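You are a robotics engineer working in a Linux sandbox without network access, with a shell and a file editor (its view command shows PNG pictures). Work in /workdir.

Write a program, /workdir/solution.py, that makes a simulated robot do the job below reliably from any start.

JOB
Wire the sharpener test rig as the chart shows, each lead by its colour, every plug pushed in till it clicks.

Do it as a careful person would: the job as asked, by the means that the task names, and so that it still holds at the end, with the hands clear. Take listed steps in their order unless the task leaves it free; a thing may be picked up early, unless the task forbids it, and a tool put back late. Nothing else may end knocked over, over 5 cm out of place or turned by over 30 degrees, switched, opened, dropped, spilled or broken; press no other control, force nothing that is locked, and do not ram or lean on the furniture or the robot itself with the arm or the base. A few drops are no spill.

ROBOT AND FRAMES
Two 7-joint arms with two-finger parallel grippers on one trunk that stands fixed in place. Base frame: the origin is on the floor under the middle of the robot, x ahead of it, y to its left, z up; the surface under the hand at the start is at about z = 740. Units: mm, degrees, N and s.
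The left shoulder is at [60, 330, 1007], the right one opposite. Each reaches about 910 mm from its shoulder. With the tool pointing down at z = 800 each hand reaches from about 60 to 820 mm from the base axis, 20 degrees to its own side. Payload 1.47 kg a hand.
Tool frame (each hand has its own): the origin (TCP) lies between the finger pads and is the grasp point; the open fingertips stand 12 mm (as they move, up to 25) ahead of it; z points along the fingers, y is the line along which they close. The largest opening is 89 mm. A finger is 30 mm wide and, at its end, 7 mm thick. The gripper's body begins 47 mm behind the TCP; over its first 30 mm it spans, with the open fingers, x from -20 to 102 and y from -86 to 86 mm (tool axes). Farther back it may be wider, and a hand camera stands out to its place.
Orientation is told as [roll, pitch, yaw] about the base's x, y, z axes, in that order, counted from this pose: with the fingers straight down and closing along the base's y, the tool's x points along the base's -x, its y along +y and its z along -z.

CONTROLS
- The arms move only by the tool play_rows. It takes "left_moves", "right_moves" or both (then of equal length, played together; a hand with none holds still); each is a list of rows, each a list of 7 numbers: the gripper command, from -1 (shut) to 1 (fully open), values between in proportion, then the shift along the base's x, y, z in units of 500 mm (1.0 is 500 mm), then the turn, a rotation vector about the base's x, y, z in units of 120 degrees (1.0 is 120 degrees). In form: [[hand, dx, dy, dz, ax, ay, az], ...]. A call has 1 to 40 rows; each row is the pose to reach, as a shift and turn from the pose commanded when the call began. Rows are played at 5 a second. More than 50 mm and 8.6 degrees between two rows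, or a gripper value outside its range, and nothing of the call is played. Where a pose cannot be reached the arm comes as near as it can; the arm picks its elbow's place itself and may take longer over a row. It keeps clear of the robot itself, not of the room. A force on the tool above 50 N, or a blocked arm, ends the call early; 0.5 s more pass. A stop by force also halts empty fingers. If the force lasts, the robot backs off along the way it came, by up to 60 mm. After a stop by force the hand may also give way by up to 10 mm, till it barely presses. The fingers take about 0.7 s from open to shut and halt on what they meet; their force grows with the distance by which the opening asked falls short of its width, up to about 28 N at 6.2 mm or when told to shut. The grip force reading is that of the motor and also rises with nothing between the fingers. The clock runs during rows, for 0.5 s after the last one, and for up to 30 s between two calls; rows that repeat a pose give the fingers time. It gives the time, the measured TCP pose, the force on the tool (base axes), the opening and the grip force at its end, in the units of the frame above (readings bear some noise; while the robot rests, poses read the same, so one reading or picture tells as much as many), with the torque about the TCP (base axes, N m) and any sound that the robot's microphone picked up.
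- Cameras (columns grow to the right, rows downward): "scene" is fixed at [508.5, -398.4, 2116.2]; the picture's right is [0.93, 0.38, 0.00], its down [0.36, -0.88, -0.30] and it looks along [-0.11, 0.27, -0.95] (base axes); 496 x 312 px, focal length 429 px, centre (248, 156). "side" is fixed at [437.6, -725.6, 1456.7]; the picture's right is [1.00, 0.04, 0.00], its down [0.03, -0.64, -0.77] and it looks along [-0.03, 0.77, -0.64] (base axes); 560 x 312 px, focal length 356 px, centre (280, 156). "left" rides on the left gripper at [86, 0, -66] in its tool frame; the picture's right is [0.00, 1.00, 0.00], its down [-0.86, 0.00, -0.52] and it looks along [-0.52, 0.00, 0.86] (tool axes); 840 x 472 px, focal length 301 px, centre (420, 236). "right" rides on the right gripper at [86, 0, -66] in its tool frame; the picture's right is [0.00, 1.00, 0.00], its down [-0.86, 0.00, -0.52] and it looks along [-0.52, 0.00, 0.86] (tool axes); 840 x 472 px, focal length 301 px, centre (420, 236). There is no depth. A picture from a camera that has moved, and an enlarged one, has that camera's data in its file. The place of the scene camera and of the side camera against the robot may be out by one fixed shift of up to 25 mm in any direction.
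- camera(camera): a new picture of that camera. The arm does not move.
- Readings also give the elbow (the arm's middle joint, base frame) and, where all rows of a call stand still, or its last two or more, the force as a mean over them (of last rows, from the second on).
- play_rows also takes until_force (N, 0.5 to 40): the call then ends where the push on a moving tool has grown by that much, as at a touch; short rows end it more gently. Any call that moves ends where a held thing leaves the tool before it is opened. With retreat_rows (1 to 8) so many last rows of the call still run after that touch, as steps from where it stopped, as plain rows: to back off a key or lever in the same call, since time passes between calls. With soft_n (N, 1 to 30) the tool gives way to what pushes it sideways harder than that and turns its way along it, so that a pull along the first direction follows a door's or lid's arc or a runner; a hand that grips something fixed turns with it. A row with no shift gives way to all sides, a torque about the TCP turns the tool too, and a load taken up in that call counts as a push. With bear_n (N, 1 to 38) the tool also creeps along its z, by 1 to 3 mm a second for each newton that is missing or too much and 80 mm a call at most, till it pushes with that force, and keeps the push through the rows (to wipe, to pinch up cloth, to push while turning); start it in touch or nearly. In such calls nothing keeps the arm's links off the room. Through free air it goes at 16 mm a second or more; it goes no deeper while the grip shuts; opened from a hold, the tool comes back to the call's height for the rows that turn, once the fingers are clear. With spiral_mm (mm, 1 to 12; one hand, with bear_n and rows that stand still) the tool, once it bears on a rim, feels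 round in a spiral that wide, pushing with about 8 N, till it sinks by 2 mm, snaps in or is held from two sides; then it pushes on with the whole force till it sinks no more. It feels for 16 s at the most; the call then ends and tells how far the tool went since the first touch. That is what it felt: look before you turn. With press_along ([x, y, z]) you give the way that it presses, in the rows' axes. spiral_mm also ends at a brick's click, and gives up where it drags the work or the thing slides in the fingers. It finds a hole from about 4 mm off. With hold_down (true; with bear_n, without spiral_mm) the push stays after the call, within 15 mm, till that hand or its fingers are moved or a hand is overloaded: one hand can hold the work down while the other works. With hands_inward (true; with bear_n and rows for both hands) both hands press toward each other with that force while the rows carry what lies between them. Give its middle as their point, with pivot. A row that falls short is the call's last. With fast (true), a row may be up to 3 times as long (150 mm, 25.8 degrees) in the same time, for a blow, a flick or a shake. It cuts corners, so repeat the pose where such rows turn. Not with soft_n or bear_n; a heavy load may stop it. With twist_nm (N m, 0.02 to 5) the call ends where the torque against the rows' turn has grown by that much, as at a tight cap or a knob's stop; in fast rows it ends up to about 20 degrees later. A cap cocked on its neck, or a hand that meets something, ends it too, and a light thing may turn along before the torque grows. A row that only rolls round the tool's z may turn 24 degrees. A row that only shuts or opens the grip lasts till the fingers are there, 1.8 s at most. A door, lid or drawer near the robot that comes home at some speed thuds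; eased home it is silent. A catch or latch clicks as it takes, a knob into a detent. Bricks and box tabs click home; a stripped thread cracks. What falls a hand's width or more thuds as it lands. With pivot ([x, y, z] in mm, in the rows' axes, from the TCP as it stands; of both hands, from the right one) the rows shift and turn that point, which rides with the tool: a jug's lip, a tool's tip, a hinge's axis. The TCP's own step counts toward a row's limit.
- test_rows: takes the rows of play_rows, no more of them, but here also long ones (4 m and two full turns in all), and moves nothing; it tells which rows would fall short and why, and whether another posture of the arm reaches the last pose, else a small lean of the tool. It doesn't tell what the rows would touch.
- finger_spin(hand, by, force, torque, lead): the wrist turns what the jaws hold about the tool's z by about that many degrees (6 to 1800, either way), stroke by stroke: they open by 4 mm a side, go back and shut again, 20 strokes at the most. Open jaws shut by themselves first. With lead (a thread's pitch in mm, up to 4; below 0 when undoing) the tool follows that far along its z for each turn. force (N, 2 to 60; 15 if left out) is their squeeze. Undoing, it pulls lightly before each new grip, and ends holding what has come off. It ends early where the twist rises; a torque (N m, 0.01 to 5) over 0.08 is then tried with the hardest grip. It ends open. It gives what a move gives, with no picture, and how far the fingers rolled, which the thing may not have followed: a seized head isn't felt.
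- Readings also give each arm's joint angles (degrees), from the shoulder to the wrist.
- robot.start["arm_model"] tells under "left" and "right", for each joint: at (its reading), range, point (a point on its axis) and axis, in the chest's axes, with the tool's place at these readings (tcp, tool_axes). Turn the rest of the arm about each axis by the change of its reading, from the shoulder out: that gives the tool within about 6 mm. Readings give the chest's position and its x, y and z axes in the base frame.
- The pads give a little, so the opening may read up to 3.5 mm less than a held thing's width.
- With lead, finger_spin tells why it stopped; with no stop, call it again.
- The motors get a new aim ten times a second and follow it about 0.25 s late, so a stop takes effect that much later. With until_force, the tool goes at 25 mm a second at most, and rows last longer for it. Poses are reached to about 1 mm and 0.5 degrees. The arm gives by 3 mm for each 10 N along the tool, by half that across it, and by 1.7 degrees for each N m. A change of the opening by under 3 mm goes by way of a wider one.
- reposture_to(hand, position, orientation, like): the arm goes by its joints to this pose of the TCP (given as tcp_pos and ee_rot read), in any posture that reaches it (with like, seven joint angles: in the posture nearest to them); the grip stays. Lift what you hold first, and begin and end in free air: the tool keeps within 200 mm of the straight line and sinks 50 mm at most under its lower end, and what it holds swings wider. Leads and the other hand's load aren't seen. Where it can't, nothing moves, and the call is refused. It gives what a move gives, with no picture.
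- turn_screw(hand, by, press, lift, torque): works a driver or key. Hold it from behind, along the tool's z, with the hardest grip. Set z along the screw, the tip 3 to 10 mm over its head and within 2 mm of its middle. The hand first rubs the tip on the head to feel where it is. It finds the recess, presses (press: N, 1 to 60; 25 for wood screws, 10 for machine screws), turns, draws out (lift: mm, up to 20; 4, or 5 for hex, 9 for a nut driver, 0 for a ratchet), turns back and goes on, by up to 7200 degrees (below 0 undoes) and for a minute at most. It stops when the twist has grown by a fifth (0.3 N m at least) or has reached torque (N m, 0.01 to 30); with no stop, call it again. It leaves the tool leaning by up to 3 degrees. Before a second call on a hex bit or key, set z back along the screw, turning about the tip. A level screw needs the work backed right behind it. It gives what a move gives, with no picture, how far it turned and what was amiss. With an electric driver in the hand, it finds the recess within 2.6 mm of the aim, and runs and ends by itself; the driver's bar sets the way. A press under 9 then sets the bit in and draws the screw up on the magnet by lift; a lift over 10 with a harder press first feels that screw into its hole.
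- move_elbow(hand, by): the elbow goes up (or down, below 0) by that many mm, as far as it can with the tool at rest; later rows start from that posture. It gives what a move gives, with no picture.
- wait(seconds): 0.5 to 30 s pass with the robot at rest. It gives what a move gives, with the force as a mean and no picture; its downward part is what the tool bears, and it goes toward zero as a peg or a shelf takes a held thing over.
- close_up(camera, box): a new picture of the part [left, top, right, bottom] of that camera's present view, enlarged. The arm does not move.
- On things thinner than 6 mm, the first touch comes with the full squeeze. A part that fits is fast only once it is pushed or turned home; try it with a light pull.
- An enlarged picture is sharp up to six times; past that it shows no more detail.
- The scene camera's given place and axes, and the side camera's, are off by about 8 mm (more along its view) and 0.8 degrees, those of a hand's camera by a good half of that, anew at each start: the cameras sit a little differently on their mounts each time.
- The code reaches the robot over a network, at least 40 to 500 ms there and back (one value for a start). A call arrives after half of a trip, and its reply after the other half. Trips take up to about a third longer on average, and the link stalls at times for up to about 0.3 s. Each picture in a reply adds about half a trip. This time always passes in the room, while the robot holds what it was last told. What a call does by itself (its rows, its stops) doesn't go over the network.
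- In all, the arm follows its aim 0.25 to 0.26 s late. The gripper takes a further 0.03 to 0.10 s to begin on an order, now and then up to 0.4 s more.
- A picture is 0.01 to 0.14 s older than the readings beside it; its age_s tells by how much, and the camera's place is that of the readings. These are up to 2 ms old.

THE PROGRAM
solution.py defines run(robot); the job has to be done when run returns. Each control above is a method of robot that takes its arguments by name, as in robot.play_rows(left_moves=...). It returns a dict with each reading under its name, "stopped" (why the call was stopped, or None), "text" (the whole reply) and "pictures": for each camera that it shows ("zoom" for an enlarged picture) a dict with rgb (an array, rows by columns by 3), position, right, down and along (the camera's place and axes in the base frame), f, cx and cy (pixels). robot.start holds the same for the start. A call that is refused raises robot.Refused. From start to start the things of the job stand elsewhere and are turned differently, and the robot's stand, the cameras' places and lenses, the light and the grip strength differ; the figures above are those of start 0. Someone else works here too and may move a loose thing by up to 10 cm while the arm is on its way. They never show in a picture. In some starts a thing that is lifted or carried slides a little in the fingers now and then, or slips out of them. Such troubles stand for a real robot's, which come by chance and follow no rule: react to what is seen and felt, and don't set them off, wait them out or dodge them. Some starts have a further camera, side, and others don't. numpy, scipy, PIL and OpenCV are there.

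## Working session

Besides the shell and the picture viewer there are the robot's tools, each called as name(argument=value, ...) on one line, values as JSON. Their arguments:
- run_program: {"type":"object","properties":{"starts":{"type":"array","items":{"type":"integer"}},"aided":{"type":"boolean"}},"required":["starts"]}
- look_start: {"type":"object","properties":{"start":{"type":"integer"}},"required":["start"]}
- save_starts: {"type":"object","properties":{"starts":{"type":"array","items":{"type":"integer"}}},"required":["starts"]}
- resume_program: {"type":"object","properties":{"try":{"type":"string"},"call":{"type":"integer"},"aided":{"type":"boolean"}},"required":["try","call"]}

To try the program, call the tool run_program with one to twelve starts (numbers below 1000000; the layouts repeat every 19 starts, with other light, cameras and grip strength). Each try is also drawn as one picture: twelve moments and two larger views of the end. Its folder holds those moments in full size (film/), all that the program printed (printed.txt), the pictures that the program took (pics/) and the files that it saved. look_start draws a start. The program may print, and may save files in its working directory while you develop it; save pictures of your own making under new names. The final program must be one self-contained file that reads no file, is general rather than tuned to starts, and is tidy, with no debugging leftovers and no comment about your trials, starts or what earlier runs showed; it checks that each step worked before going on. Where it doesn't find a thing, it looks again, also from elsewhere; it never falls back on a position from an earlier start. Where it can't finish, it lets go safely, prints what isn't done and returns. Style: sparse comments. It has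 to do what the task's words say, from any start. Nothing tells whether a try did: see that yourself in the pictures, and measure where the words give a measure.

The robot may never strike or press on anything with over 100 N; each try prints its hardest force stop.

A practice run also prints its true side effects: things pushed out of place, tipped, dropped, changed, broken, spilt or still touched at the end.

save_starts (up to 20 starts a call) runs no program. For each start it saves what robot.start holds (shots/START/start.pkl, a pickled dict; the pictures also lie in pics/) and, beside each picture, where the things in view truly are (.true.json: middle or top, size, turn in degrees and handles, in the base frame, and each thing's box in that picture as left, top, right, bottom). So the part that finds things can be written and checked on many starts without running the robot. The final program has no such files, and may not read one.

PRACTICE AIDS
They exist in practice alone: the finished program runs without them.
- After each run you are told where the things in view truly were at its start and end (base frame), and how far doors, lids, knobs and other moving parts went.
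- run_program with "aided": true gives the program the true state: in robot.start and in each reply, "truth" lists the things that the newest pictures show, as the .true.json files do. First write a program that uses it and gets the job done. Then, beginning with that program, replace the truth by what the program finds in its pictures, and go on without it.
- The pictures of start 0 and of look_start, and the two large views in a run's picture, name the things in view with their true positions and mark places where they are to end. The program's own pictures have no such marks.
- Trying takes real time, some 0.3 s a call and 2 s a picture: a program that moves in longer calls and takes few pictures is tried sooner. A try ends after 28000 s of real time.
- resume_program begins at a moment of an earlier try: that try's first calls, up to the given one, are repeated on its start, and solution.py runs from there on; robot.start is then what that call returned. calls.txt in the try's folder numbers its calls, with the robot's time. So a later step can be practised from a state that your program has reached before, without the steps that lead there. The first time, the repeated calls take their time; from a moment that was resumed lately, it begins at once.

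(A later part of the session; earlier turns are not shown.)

```bash
cd /workdir && ls && wc -l src/* && cat src/a_vision.py
```

```text
__pycache__
base.py
build.sh
cal0.pkl
cal1.pkl
cal16.pkl
cal18.pkl
cases
cases_cal.pkl
deaf.py
det_mend_a.pkl
det_mend_b.pkl
det_mend_c.pkl
det_new_a.pkl
det_new_b.pkl
det_new_c.pkl
det_old_a.pkl
det_old_b.pkl
det_old_c.pkl
devrec.py
ed.py
exp1.py
exp2.py
exp3.py
exp4.py
exp5.py
exp6.py
exp7.py
exp8.py
exp9.py
held.pkl
kin.py
ld.py
mkcases.py
mont.py
mont2.py
mont3.py
pics
resume_head.py
runs
shots
show.py
solution.py
src
src_old
src_v1
src_v2
src_v3
src_v3b
src_v3c
start0
summ.py
t1.py
t10.py
t11.py
t12.py
t13.py
t14.py
t15.py
t16.py
t17.py
t18.py
t19.py
t2.py
t20.py
t21.py
t22.py
t23.py
t24.py
t25.py
t26.py
t27.py
t28.py
t29.py
t3.py
t30.py
t31.py
t32.py
t33.py
t34.py
t35.py
t36.out
t36.py
t37.py
t4.py
t5.py
t6.py
t7.py
t8.py
t9.py
v
  516 src/a_vision.py
  207 src/b_motion.py
  540 src/c_job.py
 1263 total
"""Wires the sharpener test rig as its chart shows.

The hand cameras are calibrated on the sockets and read the chart. Then each plug in turn is found,
gripped from above, measured in the fingers and pushed into its socket till it clicks.
Units are mm, degrees and N. A hand pose is [x, y, z, tilt, yaw]; tilt leans the fingers forward.
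"""
from collections import Counter
from dataclasses import dataclass, replace
from functools import cache, cached_property
from itertools import combinations, permutations, product
from operator import itemgetter

import cv2
import numpy as np
from scipy.optimize import least_squares
from scipy.spatial.transform import Rotation

first = itemgetter(0)

UP = np.array([0.0, 0.0, 1.0])
BENCH_Z = 740
SOCKETS, SOCKET_HEIGHT, SOCKET_SPACING = 8, 45, 40

# Hue and saturation of the leads, white-balanced on the bench.
COLOURS = {'red': (3, 0.64), 'yellow': (49, 0.67), 'green': (130, 0.48), 'blue': (221, 0.54)}

# A plug's profile as (station, radius), counted from the middle of its body towards the pin.
BODY = ((-15.1, 6.0), (-14.1, 7.0), (14.1, 7.0), (15.1, 6.2))
RELIEF = ((-25, 2.85), (-15, 4.2))
CABLE_STUB = ((-41, 2.0), (-25, 2.0))
SURROUND = ((-36, 8), (-18, 11.5), (18, 11.5), (31, 6))
PLUG_RADIUS, SHOULDER, PIN_TIP, TAIL = 7, 15, 45, -25
CABLE_LENGTH = 340

# The hand camera in tool axes.
CAMERA_PLACE = np.array([86.0, 0.0, -66.0])
CAMERA_AXES = np.array([[0, 1, 0], [-0.856, 0, -0.517], [-0.517, 0, 0.856]]).T

# The gripper's corners in tool axes at the working opening, and the tallest instrument.
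GRIPPER = np.array([(x, side * y, z) for side in (1, -1) for x, y, z in (
    (-15, 19, 25), (15, 19, 25), (-15, 47, -36), (-20, 64, -47), (20, 64, -47), (20, 64, -110), (104, 25, -47),
    (104, 25, -100), (-54, 0, -78), (-48, 27, -78), (-27, 48, -78))], float)
BOX_HEIGHT = 150
FINGER_REACH, OPENING, TILT = 25, 20, 14
CARRY_HEIGHT, TRAVEL_Z = 92, 1000
TAUT = 7

# How far a plug may stand out of its socket and still look home, or still be held level.
HOME, SAGGING = 3.5, 14


class Trouble(Exception):
    """The job cannot go on."""


def heading(yaw):
    return np.array([np.cos(np.radians(yaw)), np.sin(np.radians(yaw)), 0.0])


def wrap(angle):
    return (angle + 180) % 360 - 180


def turn(vector):
    return cv2.Rodrigues(np.radians(np.asarray(vector, float)))[0]


def in_axes(vectors, axes):
    return (vectors.reshape(-1, 3) @ axes).reshape(vectors.shape)


def grid(*axes):
    return np.stack(np.meshgrid(*axes, indexing='ij'), -1).astype(float)


def lookup(image, pixels):
    flat = pixels.reshape(len(pixels), -1, 2).astype(np.float32)
    found = cv2.remap(image, flat[..., 0], flat[..., 1], cv2.INTER_LINEAR)
    return found.reshape(pixels.shape[:-1] + image.shape[2:])


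def peak(scores):
    """The best score and its place (row, column), to a fraction of a cell."""
    place = np.array(np.unravel_index(scores.argmax(), scores.shape), float)
    row, column = place.astype(int)
    for axis, (line, i) in enumerate(((scores[:, column], row), (scores[row], column))):
        if 0 < i < len(line) - 1:
            place[axis] += 0.5 * (line[i - 1] - line[i + 1]) / (line[i - 1] - 2 * line[i] + line[i + 1] - 1e-9)
    return float(scores.max()), place


class View:
    """A picture with its camera, corrected by the mount's error (shift and turn in the camera's axes)."""

    def __init__(self, picture, mount=np.zeros(6), white=None, enlarged=False):
        axes = np.column_stack([picture[key] for key in ('right', 'down', 'along')])
        self.eye = np.asarray(picture['position']) + axes @ mount[:3]
        self.axes = axes @ turn(mount[3:])
        self.f, self.middle = picture['f'], np.array([picture['cx'], picture['cy']]) - 0.5
        self.rgb, self.white, self.enlarged = picture['rgb'], white, enlarged

    def project(self, points):
        local = in_axes(points - self.eye, self.axes)
        return self.middle + self.f * local[..., :2] / np.maximum(local[..., 2:], 1.0)

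    def scale(self, point):
        """Pixels to the mm."""
        return self.f / max((point - self.eye) @ self.axes[:, 2], 1.0)

    def holds(self, pixels):
        (height, width), column, row = self.rgb.shape[:2], pixels[..., 0], pixels[..., 1]
        return (column >= 1) & (column <= width - 2) & (row >= 1) & (row <= height - 2)

    def shows(self, points):
        return self.holds(self.project(points))

    def sample(self, image, points):
        return lookup(image, self.project(points))

    def balance(self, bench_points):
        seen = self.sample(self.rgb, bench_points)[self.shows(bench_points)].astype(float)
        if len(seen) > 20:
            self.white = np.median(seen[seen.sum(1) > 0.6 * np.percentile(seen.sum(1), 80)], 0)

    @cached_property
    def grey(self):
        r, g, b = cv2.split(self.rgb)
        return np.minimum(np.minimum(r, g), b).astype(np.float32)

    @cached_property
    def tints(self):
        """For each colour, how much of it each pixel holds (about 0 to 1)."""
        blur, dark = (1.5, 0.08) if self.enlarged else (0.6, 0.3)
        r, g, b = cv2.split(cv2.GaussianBlur((self.rgb / self.white).astype(np.float32), (0, 0), blur))
        chroma, hue = cv2.cartToPolar(r - (g + b) / 2, 0.866 * (g - b), angleInDegrees=True)
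        saturation = chroma / (np.maximum(np.maximum(r, g), b) + dark)
        return {name: np.clip(saturation / full, 0, 1.1) * np.clip((24 - abs(wrap(hue - own))) / 10, 0, 1)
                for name, (own, full) in COLOURS.items()}

    @cached_property
    def layers(self):
        """For each colour, its tint and how far each pixel is free of the other colours, which may hide it."""
        spread = {name: cv2.dilate(tint, np.ones((3, 3))) for name, tint in self.tints.items()}
        total = sum(spread.values())
        return {name: np.dstack([tint, np.clip(1.5 - 3 * (total - spread[name]), 0, 1)])
                for name, tint in self.tints.items()}


class Rig:
    """The sockets from left to right. Rig coordinates: gap to the front panels, leftward, height over the bench."""

    def __init__(self, sockets):
        self.sockets = np.array(sockets)
        middle = self.sockets.mean(0)
        slope = np.polyfit(self.sockets[:, 1], self.sockets[:, 0], 1)[0]
        self.yaw = -np.degrees(np.arctan(slope))
        self.inward, self.left = heading(self.yaw), heading(self.yaw + 90)
        self.origin = middle - SOCKET_HEIGHT * UP
        self.axes = np.array([-self.inward, self.left, UP])
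        self.bench = self.origin[2]
        self.across = self.local(self.sockets)[:, 1]

    def at(self, coordinates):
        return self.origin + np.asarray(coordinates, float) @ self.axes

    def local(self, points):
        return in_axes(points - self.origin, self.axes.T)

    def seated(self, socket, out=0):
        return Plug(self.at([SHOULDER + out, self.across[socket], SOCKET_HEIGHT]), self.yaw)

    def out(self, plug):
        """How far a plug in a socket is short of home."""
        return self.local(plug.centre)[0] - SHOULDER


@cache
def ring_shapes(cell):
    steps = np.arange(-13, 13.1, cell)
    radius = np.hypot(*np.meshgrid(steps, steps)).astype(np.float32)
    ring, collar, hole = (np.clip((edge - radius) / max(cell, 0.8) + 0.5, 0, 1) for edge in (10, 5, 3.2))
    return ring - 0.5 * collar - 0.7 * hole, -0.4 * ring - 0.6 * hole


def ring_scores(image, cell):
    """How well a socket (a light or a dark ring round a hole) explains each patch of a head-on picture."""
    return np.maximum(*(cv2.matchTemplate(image, shape, cv2.TM_CCOEFF_NORMED) for shape in ring_shapes(cell)))


def find_sockets(views):
    """Sweeps an upright plane over the bench for a straight row of rings; rough places, or None."""
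    xs, ys = np.arange(400, 840, 2.0), np.arange(-600, 700, 1.0)
    scores = np.zeros((len(xs), len(ys)), np.float32)
    for view in views:
        lens = np.array([[view.f, 0, view.middle[0]], [0, view.f, view.middle[1]], [0, 0, 1]]) @ view.axes.T
        for row, x in zip(scores, xs):
            corner = np.array([x, ys[0], BENCH_Z + SOCKET_HEIGHT - 13])
            plane = lens @ np.column_stack([[0, 1, 0], UP, corner - view.eye])
            strip = cv2.warpPerspective(view.grey, plane, (len(ys), 27), flags=cv2.INTER_LINEAR | cv2.WARP_INVERSE_MAP)
            row[13:-13] = np.maximum(row[13:-13], ring_scores(strip, 1.0)[0])
    highest = cv2.dilate(scores, np.ones((21, 2 * SOCKET_SPACING - 15)))
    rows, columns = np.nonzero((scores > 0.62) & (scores == highest))
    rings, worth = np.column_stack([xs[rows], ys[columns]]), scores[rows, columns] ** 4
    best, best_worth = None, 0
    for slope in np.arange(-0.2, 0.21, 0.01):
        offsets = rings[:, 0] - slope * rings[:, 1]
        for offset in offsets:
            fit = worth * np.clip(1 - ((offsets - offset) / 25) ** 2, 0, 1)
            chosen = np.argsort(-fit)[:SOCKETS]
            if np.count_nonzero(fit) >= SOCKETS and fit[chosen].sum() > best_worth:
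                best, best_worth = rings[chosen], fit[chosen].sum()
    if best is None:
        return None
    return np.column_stack([best[np.argsort(-best[:, 1])], np.full(SOCKETS, BENCH_Z + SOCKET_HEIGHT)])


def sight_socket(view, rig, socket, reach):
    """The pixel at which a socket shows near its expected place, or None."""
    cell = 0.5
    steps = np.arange(-reach - 13, reach + 13.1, cell)
    patch = rig.sockets[socket] + grid([0], steps, steps)[0] @ rig.axes
    if not view.shows(patch[2 * reach:-2 * reach, 2 * reach:-2 * reach]).all():
        return None
    score, place = peak(ring_scores(view.sample(view.grey, patch), cell))
    if score < 0.8 or abs(place * cell - reach).max() > reach - 1:
        return None
    return view.project(rig.sockets[socket] + np.r_[0, place * cell - reach] @ rig.axes)


def calibrate(shots, sockets, mounts):
    """Adjusts the sockets and both camera mounts to (hand, picture) shots, and tells whether all agrees."""
    rig = Rig(sockets)

    def unpack(x):
        return {'left': x[:6], 'right': x[6:12]}, x[12:].reshape(-1, 3)

    def errors(x):
        trial, places = unpack(x)
        pixels = np.array([View(picture, trial[hand]).project(places) for hand, picture in shots])
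        local = Rig(places).local(places)
        return np.concatenate([(pixels[seen] - sighted[seen]).ravel() / 0.25, x[:12] / np.tile([6] * 3 + [0.6] * 3, 2),
                               local[:, 0] / 0.3, (local[:, 2] - SOCKET_HEIGHT) / 0.3, (places - sockets).ravel() / 30])

    for reach in (22, 8, 4):
        sighted = np.full((len(shots), SOCKETS, 2), np.nan)
        for i, (hand, picture) in enumerate(shots):
            view = View(picture, mounts[hand])
            for socket in range(SOCKETS):
                pixel = sight_socket(view, rig, socket, reach)
                sighted[i, socket] = np.nan if pixel is None else pixel
        seen = np.isfinite(sighted[..., 0])
        result = least_squares(errors, np.r_[mounts['left'], mounts['right'], rig.sockets.ravel()], loss='soft_l1')
        mounts, places = unpack(result.x)
        rig = Rig(places)
    doubt = np.sqrt(np.diag(np.linalg.inv(result.jac.T @ result.jac)))
    sure = (seen.sum(0).min() >= 2 and doubt.max() < 1 and np.median(abs(result.fun[:2 * seen.sum()])) < 2
            and np.diff(rig.across).max() < -SOCKET_SPACING)
    return rig, mounts, sure


def read_chart(view, rig):
    """The colour for each socket, from left to right: scans across the chart's lines for their order."""
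    across, heights = np.arange(400, -400, -1.0), np.arange(30, 230, 2.0)
    votes = Counter()
    for slope in np.arange(-0.3, 0.31, 0.04):
        points = grid([-270], across, heights)[0].transpose(1, 0, 2)
        points[..., 2] += slope * across
        pixels = view.project(rig.at(points))
        tints = np.array([lookup(view.tints[name], pixels) for name in COLOURS])
        paper = lookup(view.grey, pixels)
        paper = paper > 0.7 * np.percentile(paper, 97)
        for row, white in zip(tints.transpose(1, 0, 2), paper):
            edges = np.flatnonzero(np.diff(np.r_[False, row.max(0) > 0.25, False])).reshape(-1, 2)
            order = tuple(list(COLOURS)[row[:, a:b].sum(1).argmax()] for a, b in edges
                          if 2 <= b - a <= 11 and white[max(a - 7, 0):a].any() and white[b:b + 7].any())
            if sorted(order) == sorted(2 * list(COLOURS)):
                votes[order] += 1
    ranked = votes.most_common(2) + [(None, 0)] * 2
    return ranked[0][0] if ranked[0][1] >= max(6, 4 * ranked[1][1]) else None


@dataclass
class Plug:
    centre: np.ndarray
    yaw: float
    pitch: float = 0.0

    @cached_property
    def axes(self):
        """Rows: towards the pin, leftward, upward."""
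        return (turn([0, 0, self.yaw]) @ turn([0, -self.pitch, 0])).T

    def station(self, along):
        return self.centre + np.multiply.outer(along, self.axes[0])

    def place(self, points):
        return self.centre + points @ self.axes

    def moved(self, step):
        return Plug(self.place(step[:3]), wrap(self.yaw + step[3]), self.pitch + step[4])

    def outline(self, view, profile):
        """The corners of a part's silhouette, in the plug's own axes."""
        angles = np.linspace(0, 2 * np.pi, 48, endpoint=False)
        rims = np.vstack([np.column_stack([np.full(48, along), radius * np.cos(angles), radius * np.sin(angles)])
                          for along, radius in profile])
        return rims[cv2.convexHull(view.project(self.place(rims)).astype(np.float32), returnPoints=False)[:, 0]]

    def paint(self, view, image, value, profiles, corner=(0, 0), margin=0):
        for profile in profiles:
            grown = [(along + margin * np.sign(along - np.mean(profile, 0)[0]), r + margin) for along, r in profile]
            polygon = view.project(self.place(self.outline(view, grown))) - corner
            cv2.fillConvexPoly(image, np.round(polygon * 16).astype(np.int32), value, cv2.LINE_8, 4)
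        return image


def match_plug(view, layer, plug, slack):
    """How like a plug the picture is within `slack` mm of this one, and the plug shifted to the best place."""
    def total(image, weights):
        return cv2.matchTemplate(image, weights * window / window.sum(), cv2.TM_CCORR)

    scale, middle = view.scale(plug.centre), view.project(plug.centre)
    half, pad = round(36 * scale), max(round(slack * scale), 1)
    shape, window = np.zeros((2, 2 * half + 1, 2 * half + 1), np.float32)
    plug.paint(view, shape, 1.0, (BODY, RELIEF, CABLE_STUB), middle - half, -0.4)
    plug.paint(view, window, 1.0, (SURROUND,), middle - half)
    shape = cv2.GaussianBlur(shape, (0, 0), 0.8)
    steps = np.arange(-half - pad, half + pad + 1)
    tint, free = cv2.split(lookup(layer, middle + grid(steps, steps)[..., ::-1]))
    share = np.maximum(total(free, 1), 0.01)
    seen, drawn = total(free * tint, 1) / share, total(free, shape) / share
    spread = (total(free * tint ** 2, 1) / share - seen ** 2 + 0.003) * (
        total(free, shape ** 2) / share - drawn ** 2 + 0.003)
    score, place = peak((total(free * tint, shape) / share - seen * drawn) / np.sqrt(spread) - 0.3 * (1 - share))
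    ray = view.axes @ np.r_[(middle + place[::-1] - pad - view.middle) / view.f, 1]
    return score, Plug(view.eye + ray * (plug.centre[2] - view.eye[2]) / ray[2], plug.yaw, plug.pitch)


def plug_edges(view, layer, plug, reach):
    """Points on the plug's outline (own axes), with the picture's edge beside each and the outline's normal."""
    points, normals = [], []
    for profile in (BODY, RELIEF):
        corners = plug.outline(view, profile)
        corners = np.vstack([corners, corners[:1]])
        pixels = view.project(plug.place(corners))
        run = np.r_[0, np.cumsum(np.linalg.norm(np.diff(pixels, axis=0), axis=1))]
        marks = np.arange(0, run[-1], view.scale(plug.centre))
        part = np.column_stack([np.interp(marks, run, column) for column in corners.T])
        pixels = view.project(plug.place(part))
        normal = (np.roll(pixels, -1, 0) - np.roll(pixels, 1, 0))[:, ::-1] * [1, -1]
        normal *= np.sign(((pixels - pixels.mean(0)) * normal).sum(1, keepdims=True))
        points.append(part)
        normals.append(normal / np.maximum(np.linalg.norm(normal, axis=1, keepdims=True), 1e-6))
    points, normals = np.vstack(points), np.vstack(normals)
    pixels = view.project(plug.place(points))
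    offsets = np.linspace(-1, 1, 41) * max(reach * view.scale(plug.centre), 3)
    across, free = cv2.split(lookup(layer, pixels[:, None] + offsets[:, None] * normals[:, None]))
    inside, outside = across[:, :8].mean(1), across[:, -8:].mean(1)
    clear = (inside > 0.5) & (outside < 0.45) & (inside - outside > 0.35) & view.holds(pixels)
    clear &= view.enlarged | (free.min(1) > 0.5)
    covered = np.clip((across - outside[:, None]) / np.maximum(inside - outside, 0.1)[:, None], 0, 1).mean(1)
    edges = pixels + normals * (offsets[0] * (1 - 2 * covered))[:, None]
    return points[clear], edges[clear], normals[clear]


def fit_plug(views, colour, plug, doubt, reaches=(4, 3, 2), flanks=True):
    """Fits the outline; `doubt` is that of [along, leftward, upward, yaw, pitch]. Also gives the length that fits."""
    def errors(step):
        trial, off = plug.moved(step * doubt), []
        for view, (points, edges, normals) in zip(views, found):
            scale = view.scale(plug.centre)
            apart = ((view.project(trial.place(points)) - edges) * normals).sum(1) - 0.15 * scale
            off.append(apart[flanks | (abs(normals[:, 0]) < 0.9)] / (0.4 + 0.15 * scale))
        return np.concatenate(off + [step])

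    step = np.zeros(5)
    for reach in reaches:
        found = [plug_edges(view, view.layers[colour], plug.moved(step * doubt), reach) for view in views]
        result = least_squares(errors, step, loss='soft_l1')
        step = result.x
    return plug.moved(step * doubt), np.count_nonzero(abs(result.fun[:-5]) < 2)


def spot_plugs(view, rig, colour, known):
    """What looks like a plug on the bench in one view, apart from the `known` ones."""
    layer = view.layers[colour].copy()
    for plug in known:
        plug.paint(view, layer, (0, 0), (BODY, RELIEF), margin=2)
    points = rig.at(grid(np.arange(6, 380, 1.5), np.arange(-520, 650, 1.5), [PLUG_RADIUS])[:, :, 0])
    thick = cv2.blur(np.minimum(view.sample(layer, points)[..., 0], 0.7) / 0.7, (8, 8))
    thick = cv2.GaussianBlur(thick, (0, 0), 3)
    rows, columns = np.nonzero((thick > 0.4) & (thick == cv2.dilate(thick, np.ones((11, 11)))))
    for i in np.argsort(-thick[rows, columns])[:6]:
        seed = points[rows[i], columns[i]]
        score, plug = max((match_plug(view, layer, Plug(seed, yaw), 9) for yaw in range(-180, 180, 18)), key=first)
        if score > 0.6 and view.shows(plug.station(np.array([-40, 30]))).all():
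            yield plug


def likeness(views, colour, plug, slack=1):
    scores = [match_plug(view, view.layers[colour], plug, slack)[0] for view in showing(views, plug)]
    return (np.mean(scores) + max(scores)) / 2 if scores else 0


def showing(views, plug):
    return [view for view in views if view.shows(plug.station(np.array([-35, 20]))).all()]


def find_plugs(views, rig, colour, seated):
    """The loose plugs of a colour, from left to right."""
    found = []
    for view in views:
        known = seated + [plug for score, plug in found if score > 0.9]
        for plug in spot_plugs(view, rig, colour, known) if len(known) < 2 else ():
            if any(score > 0.9 and np.linalg.norm(plug.centre - other.centre) < 12 for score, other in found):
                continue
            ray = (view.eye - plug.centre) / (view.eye - plug.centre)[2]
            lift = max(range(0, 36, 4), key=lambda z: likeness(views, colour, Plug(plug.centre + z * ray, plug.yaw), 2)
                       - 0.002 * z)
            plug = Plug(plug.centre + lift * ray, plug.yaw)
            seen = showing(views, plug)
            if seen:
                doubt = np.array([6, 6, 2, 12, 3] if len(seen) > 1 else [6, 6, 0.1, 12, 0.1])
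                plug = fit_plug(seen, colour, plug, doubt, (4, 3))[0]
                found.append((likeness(seen, colour, plug), plug))
    plugs = []
    for score, plug in sorted(found, key=first, reverse=True):
        if score > 0.72 and all(np.linalg.norm(plug.centre - other.centre) > 12 for other in plugs + seated):
            plugs.append(plug)
    return sorted(plugs[:2 - len(seated)], key=lambda plug: -plug.centre @ rig.left)


def plug_in_socket(views, rig, colour, socket):
    """The plug that sticks in a socket, however deep, or None."""
    matches = [match_plug(view, view.layers[colour], rig.seated(socket, 12), 16) for view in views]
    matches = [(score, plug) for score, plug in matches
               if score > 0.7 and abs(rig.local(plug.centre)[1] - rig.across[socket]) < 4]
    if not matches:
        return None
    out = rig.out(max(matches, key=first)[1])
    doubt = np.array([4, 0.3, 0.3, 1, 1] if out < SAGGING else [4, 1, 3, 3, 8])
    return fit_plug(views, colour, rig.seated(socket, out), doubt, (3, 3))[0]


def plug_in_fingers(view, colour, usual):
    """The held plug, which may have slid or pitched from its `usual` place between the pads, or None."""
    layer = view.layers[colour]
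    layer[:, abs(np.arange(layer.shape[1]) - view.project(usual.centre)[0]) > 12 * view.scale(usual.centre), 0] = 0
    layer[..., 1] = 1
    for pitches in ([0], range(-35, 36, 7)):
        score, plug = max((match_plug(view, layer, Plug(usual.centre, usual.yaw, usual.pitch + pitch), 7)
                           for pitch in pitches), key=first)
        plug, length = fit_plug([view], colour, plug, np.array([10, 2, 0, 0, 15]), (3, 2, 1.2), flanks=False)
        if score > 0.72 and length >= 10:
            off = plug.pitch - usual.pitch
            return Plug(plug.centre, plug.yaw, usual.pitch + off ** 3 / (off ** 2 + 10))
    return None


def occupied(views, rig, places, ceilings, behind=None):
    """Whether a lead lies at each place, under the ceiling for its colour. The plug `behind` hides what is low."""
    heights = np.arange(2, max(ceilings.values(), default=5), 5)
    points = places[..., None, :] + np.multiply.outer(heights, UP)
    evidence = np.full((len(ceilings), *points.shape[:-1]), np.nan, np.float32)
    for view in views:
        pixels, eye = view.project(points), rig.local(view.eye)
        before_panels = rig.local(places)[..., :1] * eye[2] > eye[0] * heights
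        seen = before_panels & view.holds(pixels)
        if behind is not None:
            cover = behind.paint(view, np.zeros_like(view.grey), 1.0, (BODY, RELIEF, CABLE_STUB), margin=1.5)
            seen &= (lookup(cover, pixels) < 0.1) | (heights > 14)
        for least, (colour, ceiling) in zip(evidence, ceilings.items()):
            np.fmin(least, lookup(view.tints[colour], pixels), out=least, where=seen & (heights < ceiling))
    return (evidence > 0.3).any((0, -1))


class Trace:
    """A lead followed back from its plug's pin.

    `marks` are (distance behind the plug's middle, place, direction); `covers` are the (distance, place, colour) at
    which it passes under other leads.
    """

    def __init__(self, views, rig, colour, plug):
        view = min(showing(views, plug) or views, key=lambda view: np.linalg.norm((view.eye - plug.centre)[:2]))
        self.marks = [(behind, plug.station(-behind), plug.yaw) for behind in range(-PIN_TIP, 1 - TAIL, 10)]
        behind, point, yaw = self.marks[-1]
        while behind < CABLE_LENGTH - 30:
            point = np.r_[point[:2], max(point[2] - 2, rig.bench + 3)]
            bends = np.arange(-36, 37, 3)
            rays = point - np.array([heading(yaw + bend) for bend in bends])[:, None] * np.arange(4, 19, 2)[:, None]
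            tint, free = cv2.split(view.sample(view.layers[colour], rays))
            scores = (tint + 0.25 * (1 - free) * (tint < 0.3)).mean(1) - 0.002 * abs(bends)
            if scores.max() < 0.2 or tint.max() < 0.2:
                break
            yaw += bends[scores.argmax()]
            behind, point = behind + 10, point - 10 * heading(yaw)
            self.marks.append((behind, point, yaw))
        self.covers = []
        for behind, point, yaw in self.marks[1:]:
            strip = point + grid(np.arange(11), [-1, 0, 1]) @ np.array([heading(yaw), heading(yaw + 90)])
            own = view.sample(view.tints[colour], strip).max(1)
            for other in COLOURS.keys() - {colour}:
                hidden = (own < 0.3) & (view.sample(view.tints[other], strip).min(1) > 0.35)
                if hidden.any():
                    self.covers = [cover for cover in self.covers if cover[::2] != (behind - 10, other)]
                    self.covers.append((behind, point, other))

    def place(self, behind):
        return min(self.marks, key=lambda mark: abs(mark[0] - behind))[1]

    def parts(self, a, b):
        """Whether the lead runs between these two places."""
        x, y = (b - a)[:2]
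        along, aside = ((np.array([mark[1] for mark in self.marks]) - a)[:, :2] @ [[x, -y], [y, x]]).T
        return ((aside[:-1] * aside[1:] < 0) & (along[1:] > 0) & (along[1:] < x * x + y * y)).any()
```

```bash
cd /workdir && cat src/b_motion.py
```

```text
def tool_axes(tilt, yaw):
    return turn([0, 0, yaw]) @ turn([0, -tilt, 0]) @ np.diag([-1.0, 1.0, -1.0])


def fingertips_at(point, tilt, yaw):
    return np.r_[point - FINGER_REACH * tool_axes(tilt, yaw)[:, 2], tilt, yaw]


def fingertips(pose):
    return pose[:3] + FINGER_REACH * tool_axes(*pose[3:])[:, 2]


def shifted(pose, vector):
    return pose + np.r_[vector, 0, 0]


def carried(pose, plug, goal):
    """Where a hand at this pose ends if it takes the plug to the goal."""
    angle = wrap(goal.yaw - plug.yaw)
    return np.r_[goal.centre + turn([0, 0, angle]) @ (pose[:3] - plug.centre), pose[3], pose[4] + angle]


def between(poses, step, swing):
    """The poses along a chain of straight moves, at most `step` mm and `swing` degrees apart."""
    chain = []
    for a, b in zip(poses, poses[1:]):
        count = int(np.ceil(max(np.linalg.norm(b[:3] - a[:3]) / step, np.linalg.norm(b[3:] - a[3:]) / swing, 1)))
        chain += [a + (b - a) * (k + 1) / count for k in range(count)]
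    return chain


class Arm:
    def __init__(self, robot, hand):
        self.robot, self.hand = robot, hand
        self.side = 1 if hand == 'right' else -1
        self.shoulder = np.array(robot.start['arm_model'][hand]['point'][0]) + robot.start['chest position']
        self.mount, self.white, self.opening = np.zeros(6), None, 89
        self.parked = self.clicked = False
        self.note(robot.start)

    def note(self, reply):
        """Takes in a call's readings; False if the call was stopped or fell short."""
        self.position = np.array(reply[f'{self.hand}_tcp_pos'], float)
        rotation = Rotation.from_euler('xyz', reply[f'{self.hand}_ee_rot'], degrees=True).as_matrix()
        self.axes = rotation @ tool_axes(0, 0)
        self.width = reply[f'{self.hand}_grip_width']
        self.force = np.array(reply[f'{self.hand}_wrist_force'], float)
        self.clicked |= 'snap' in str(reply.get('heard'))
        self.stopped = bool(reply.get('stopped'))
        return not self.stopped and not any('out of reach' in key for key in reply)

    @property
    def pose(self):
        back = self.axes[:, 0]
        return np.r_[self.position, np.degrees([np.arcsin(-back[2]), np.arctan2(-back[1], -back[0])])]

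    @property
    def grip(self):
        return 2 * self.opening / 89 - 1

    def stretch(self, pose):
        return np.linalg.norm(pose[:2] - self.shoulder[:2])

    def bearing(self, pose):
        return self.side * np.degrees(np.arctan2(*(pose[1::-1] - self.shoulder[1::-1])))

    def winding(self, poses):
        """How far the tool is turned outward from the arm's line at each pose; the wrist ends near 0 and 360."""
        angles = np.array([self.bearing(pose) - self.side * pose[4] for pose in poses])
        return angles - 360 * ((angles[0] + 40) // 360)

    def strain(self, poses):
        """How awkward the poses are for this arm; infinite if they are beyond it."""
        stretch, winding = np.array([self.stretch(pose) for pose in poses]), self.winding(poses)
        if stretch.min() < 250 or stretch.max() > 770 or winding.min() < -28 or winding.max() > 315:
            return np.inf
        return max(stretch.max() - 620, 0) + max(340 - stretch.min(), 0) + 3 * max(20 - winding.min(), 0)

    def postures(self, poses):
        """Joint angles with the elbow up and swung out, the likelier first; swung out, the wrist winds further."""
        bearing, winding = self.bearing(poses[0]), self.winding(poses)
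        up = [bearing, 10, 0, 120, 0, 60, max(winding[0] - 180, -170)]
        out = [bearing + 90, -45, -75, 120, -45, 85, winding[0] - 140]
        return [out, up] if winding.min() < 22 else [up, out]

    def above(self, pose):
        """A pose at travelling height over this one, drawn in to an easy reach."""
        place = self.shoulder[:2] + (pose[:2] - self.shoulder[:2]) * min(1, 650 / self.stretch(pose))
        return np.r_[place, max(pose[2], TRAVEL_Z), pose[3:]]

    def unwound(self, poses):
        """The poses from the present one on, the first reached by the shorter turn."""
        here = self.pose
        wound = 360 * round((poses[0][4] - here[4]) / 360)
        return [here] + [np.array(pose, float) - [0, 0, 0, 0, wound] for pose in poses]

    def rows(self, chain):
        rows, last = [], np.zeros(3)
        for pose in chain:
            twist = Rotation.from_matrix(tool_axes(*pose[3:]) @ self.axes.T).as_rotvec(degrees=True)
            if np.linalg.norm(twist - last) > 180:
                twist *= 1 - 360 / np.linalg.norm(twist)
            last = twist
            rows.append([self.grip, *((pose[:3] - self.position) / 500).tolist(), *(twist / 120).tolist()])
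        return rows

    def play(self, rows, **options):
        return self.note(self.robot.play_rows(**{f'{self.hand}_moves': rows}, **options))

    def reaches(self, poses):
        reply = self.robot.test_rows(**{f'{self.hand}_moves': self.rows(between(self.unwound(poses), 250, 40))})
        return not any('fall short' in key for key in reply)

    def move(self, poses, speed=220, **options):
        """Goes through the poses in straight lines; False if it was stopped or fell short."""
        chain = between(self.unwound(poses), speed / 5, 8)
        return all(self.play(self.rows(chain[i:i + 40]), **options) for i in range(0, len(chain), 40))

    def shift(self, vector, speed, **options):
        """Shifts the commanded pose, so that a load on the tool is kept."""
        count = int(np.clip(np.ceil(np.linalg.norm(vector) * 5 / speed), 1, 40))
        return self.play([[self.grip, *(vector * (k + 1) / count / 500).tolist(), 0, 0, 0] for k in range(count)],
                         **options)

    def slide(self, way):
        """A short step along a socket that also takes the side load off the pin, which would jam it."""
        self.shift(2.5 * way + 0.25 * (self.force - (self.force @ way) * way), 15)

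    def set_opening(self, opening):
        self.opening = opening
        self.play([[self.grip, 0, 0, 0, 0, 0, 0]])

    def reposture(self, pose, like):
        self.parked = False
        try:
            return self.note(self.robot.reposture_to(
                hand=self.hand, position=pose[:3].tolist(), like=[float(angle) for angle in like],
                orientation=[0.0, float(-pose[3]), float(wrap(pose[4]))]))
        except self.robot.Refused:
            return False

    def retrace(self, poses):
        """Goes back to the first of these poses from wherever on the way the hand has stopped."""
        chain, here = between(poses, 20, 8), self.pose
        at = np.argmin([np.linalg.norm(pose[:3] - here[:3]) + abs(wrap(pose[4] - here[4])) for pose in chain])
        self.move(chain[max(at - 1, 0)::-1], until_force=TAUT)

    def rise(self):
        """Leaves the bench; a cable that catches on the hand is given slack and slipped off. False if it stays."""
        low = self.position[2]
        for tilt in (0, 30, -10, 30, 0):
            if self.position[2] > TRAVEL_Z - 20:
                return True
            self.move([shifted(self.pose, 50 * UP + 8 * self.axes[:, 0]), self.above(self.pose)], until_force=5)
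            if not self.stopped:
                return True
            pull = self.force * [1, 1, 0] / max(np.linalg.norm(self.force[:2]), 1)
            slack = shifted(self.pose, 25 * pull + (low - self.position[2]) / 2 * UP)
            self.move([slack, np.r_[slack[:3], tilt, slack[4]]], until_force=5)
        return False

    def let_go(self):
        if self.opening == 0:
            self.set_opening(OPENING)
        return self.rise()

    def travel(self, pose):
        return self.rise() and any(self.reposture(pose, like) for like in self.postures([pose]))

    def park(self):
        self.parked = self.parked or self.travel(np.array([300, -560 * self.side, 1120, 0, -90.0 * self.side]))

    def settle(self):
        self.note(self.robot.wait(seconds=0.6))

    def picture(self):
        self.settle()
        return self.robot.camera(camera=self.hand)['pictures'][self.hand]

    def view(self, bench_points):
        view = View(self.picture(), self.mount, self.white)
        view.balance(bench_points)
        self.white = view.white
        return view

    def close_up(self, point, size):
        """An enlarged view, `size` pixels high, round a point."""
        self.settle()
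        lens = self.robot.start['pictures'][self.hand]
        local = (self.axes.T @ (point - self.position) - CAMERA_PLACE) @ CAMERA_AXES - self.mount[:3]
        height, width = lens['rgb'].shape[:2]
        half = np.array([size * width / height, size]) / 2
        middle = np.clip(lens['f'] * local[:2] / local[2] + [lens['cx'], lens['cy']], half, [width, height] - half)
        reply = self.robot.close_up(camera=self.hand, box=[int(edge) for edge in (*(middle - half), *(middle + half))])
        return View(reply['pictures']['zoom'], self.mount, self.white, enlarged=True)


def move_together(robot, goals):
    """Moves both arms at once, each in a straight line to its pose."""
    ends = {arm: arm.unwound([pose]) for arm, pose in goals.items()}
    count = max(len(between(pair, 44, 8)) for pair in ends.values())
    reply = robot.play_rows(**{f'{arm.hand}_moves': arm.rows([a + (b - a) * (k + 1) / count for k in range(count)])
                               for arm, (a, b) in ends.items()})
    for arm in goals:
        arm.note(reply)
```

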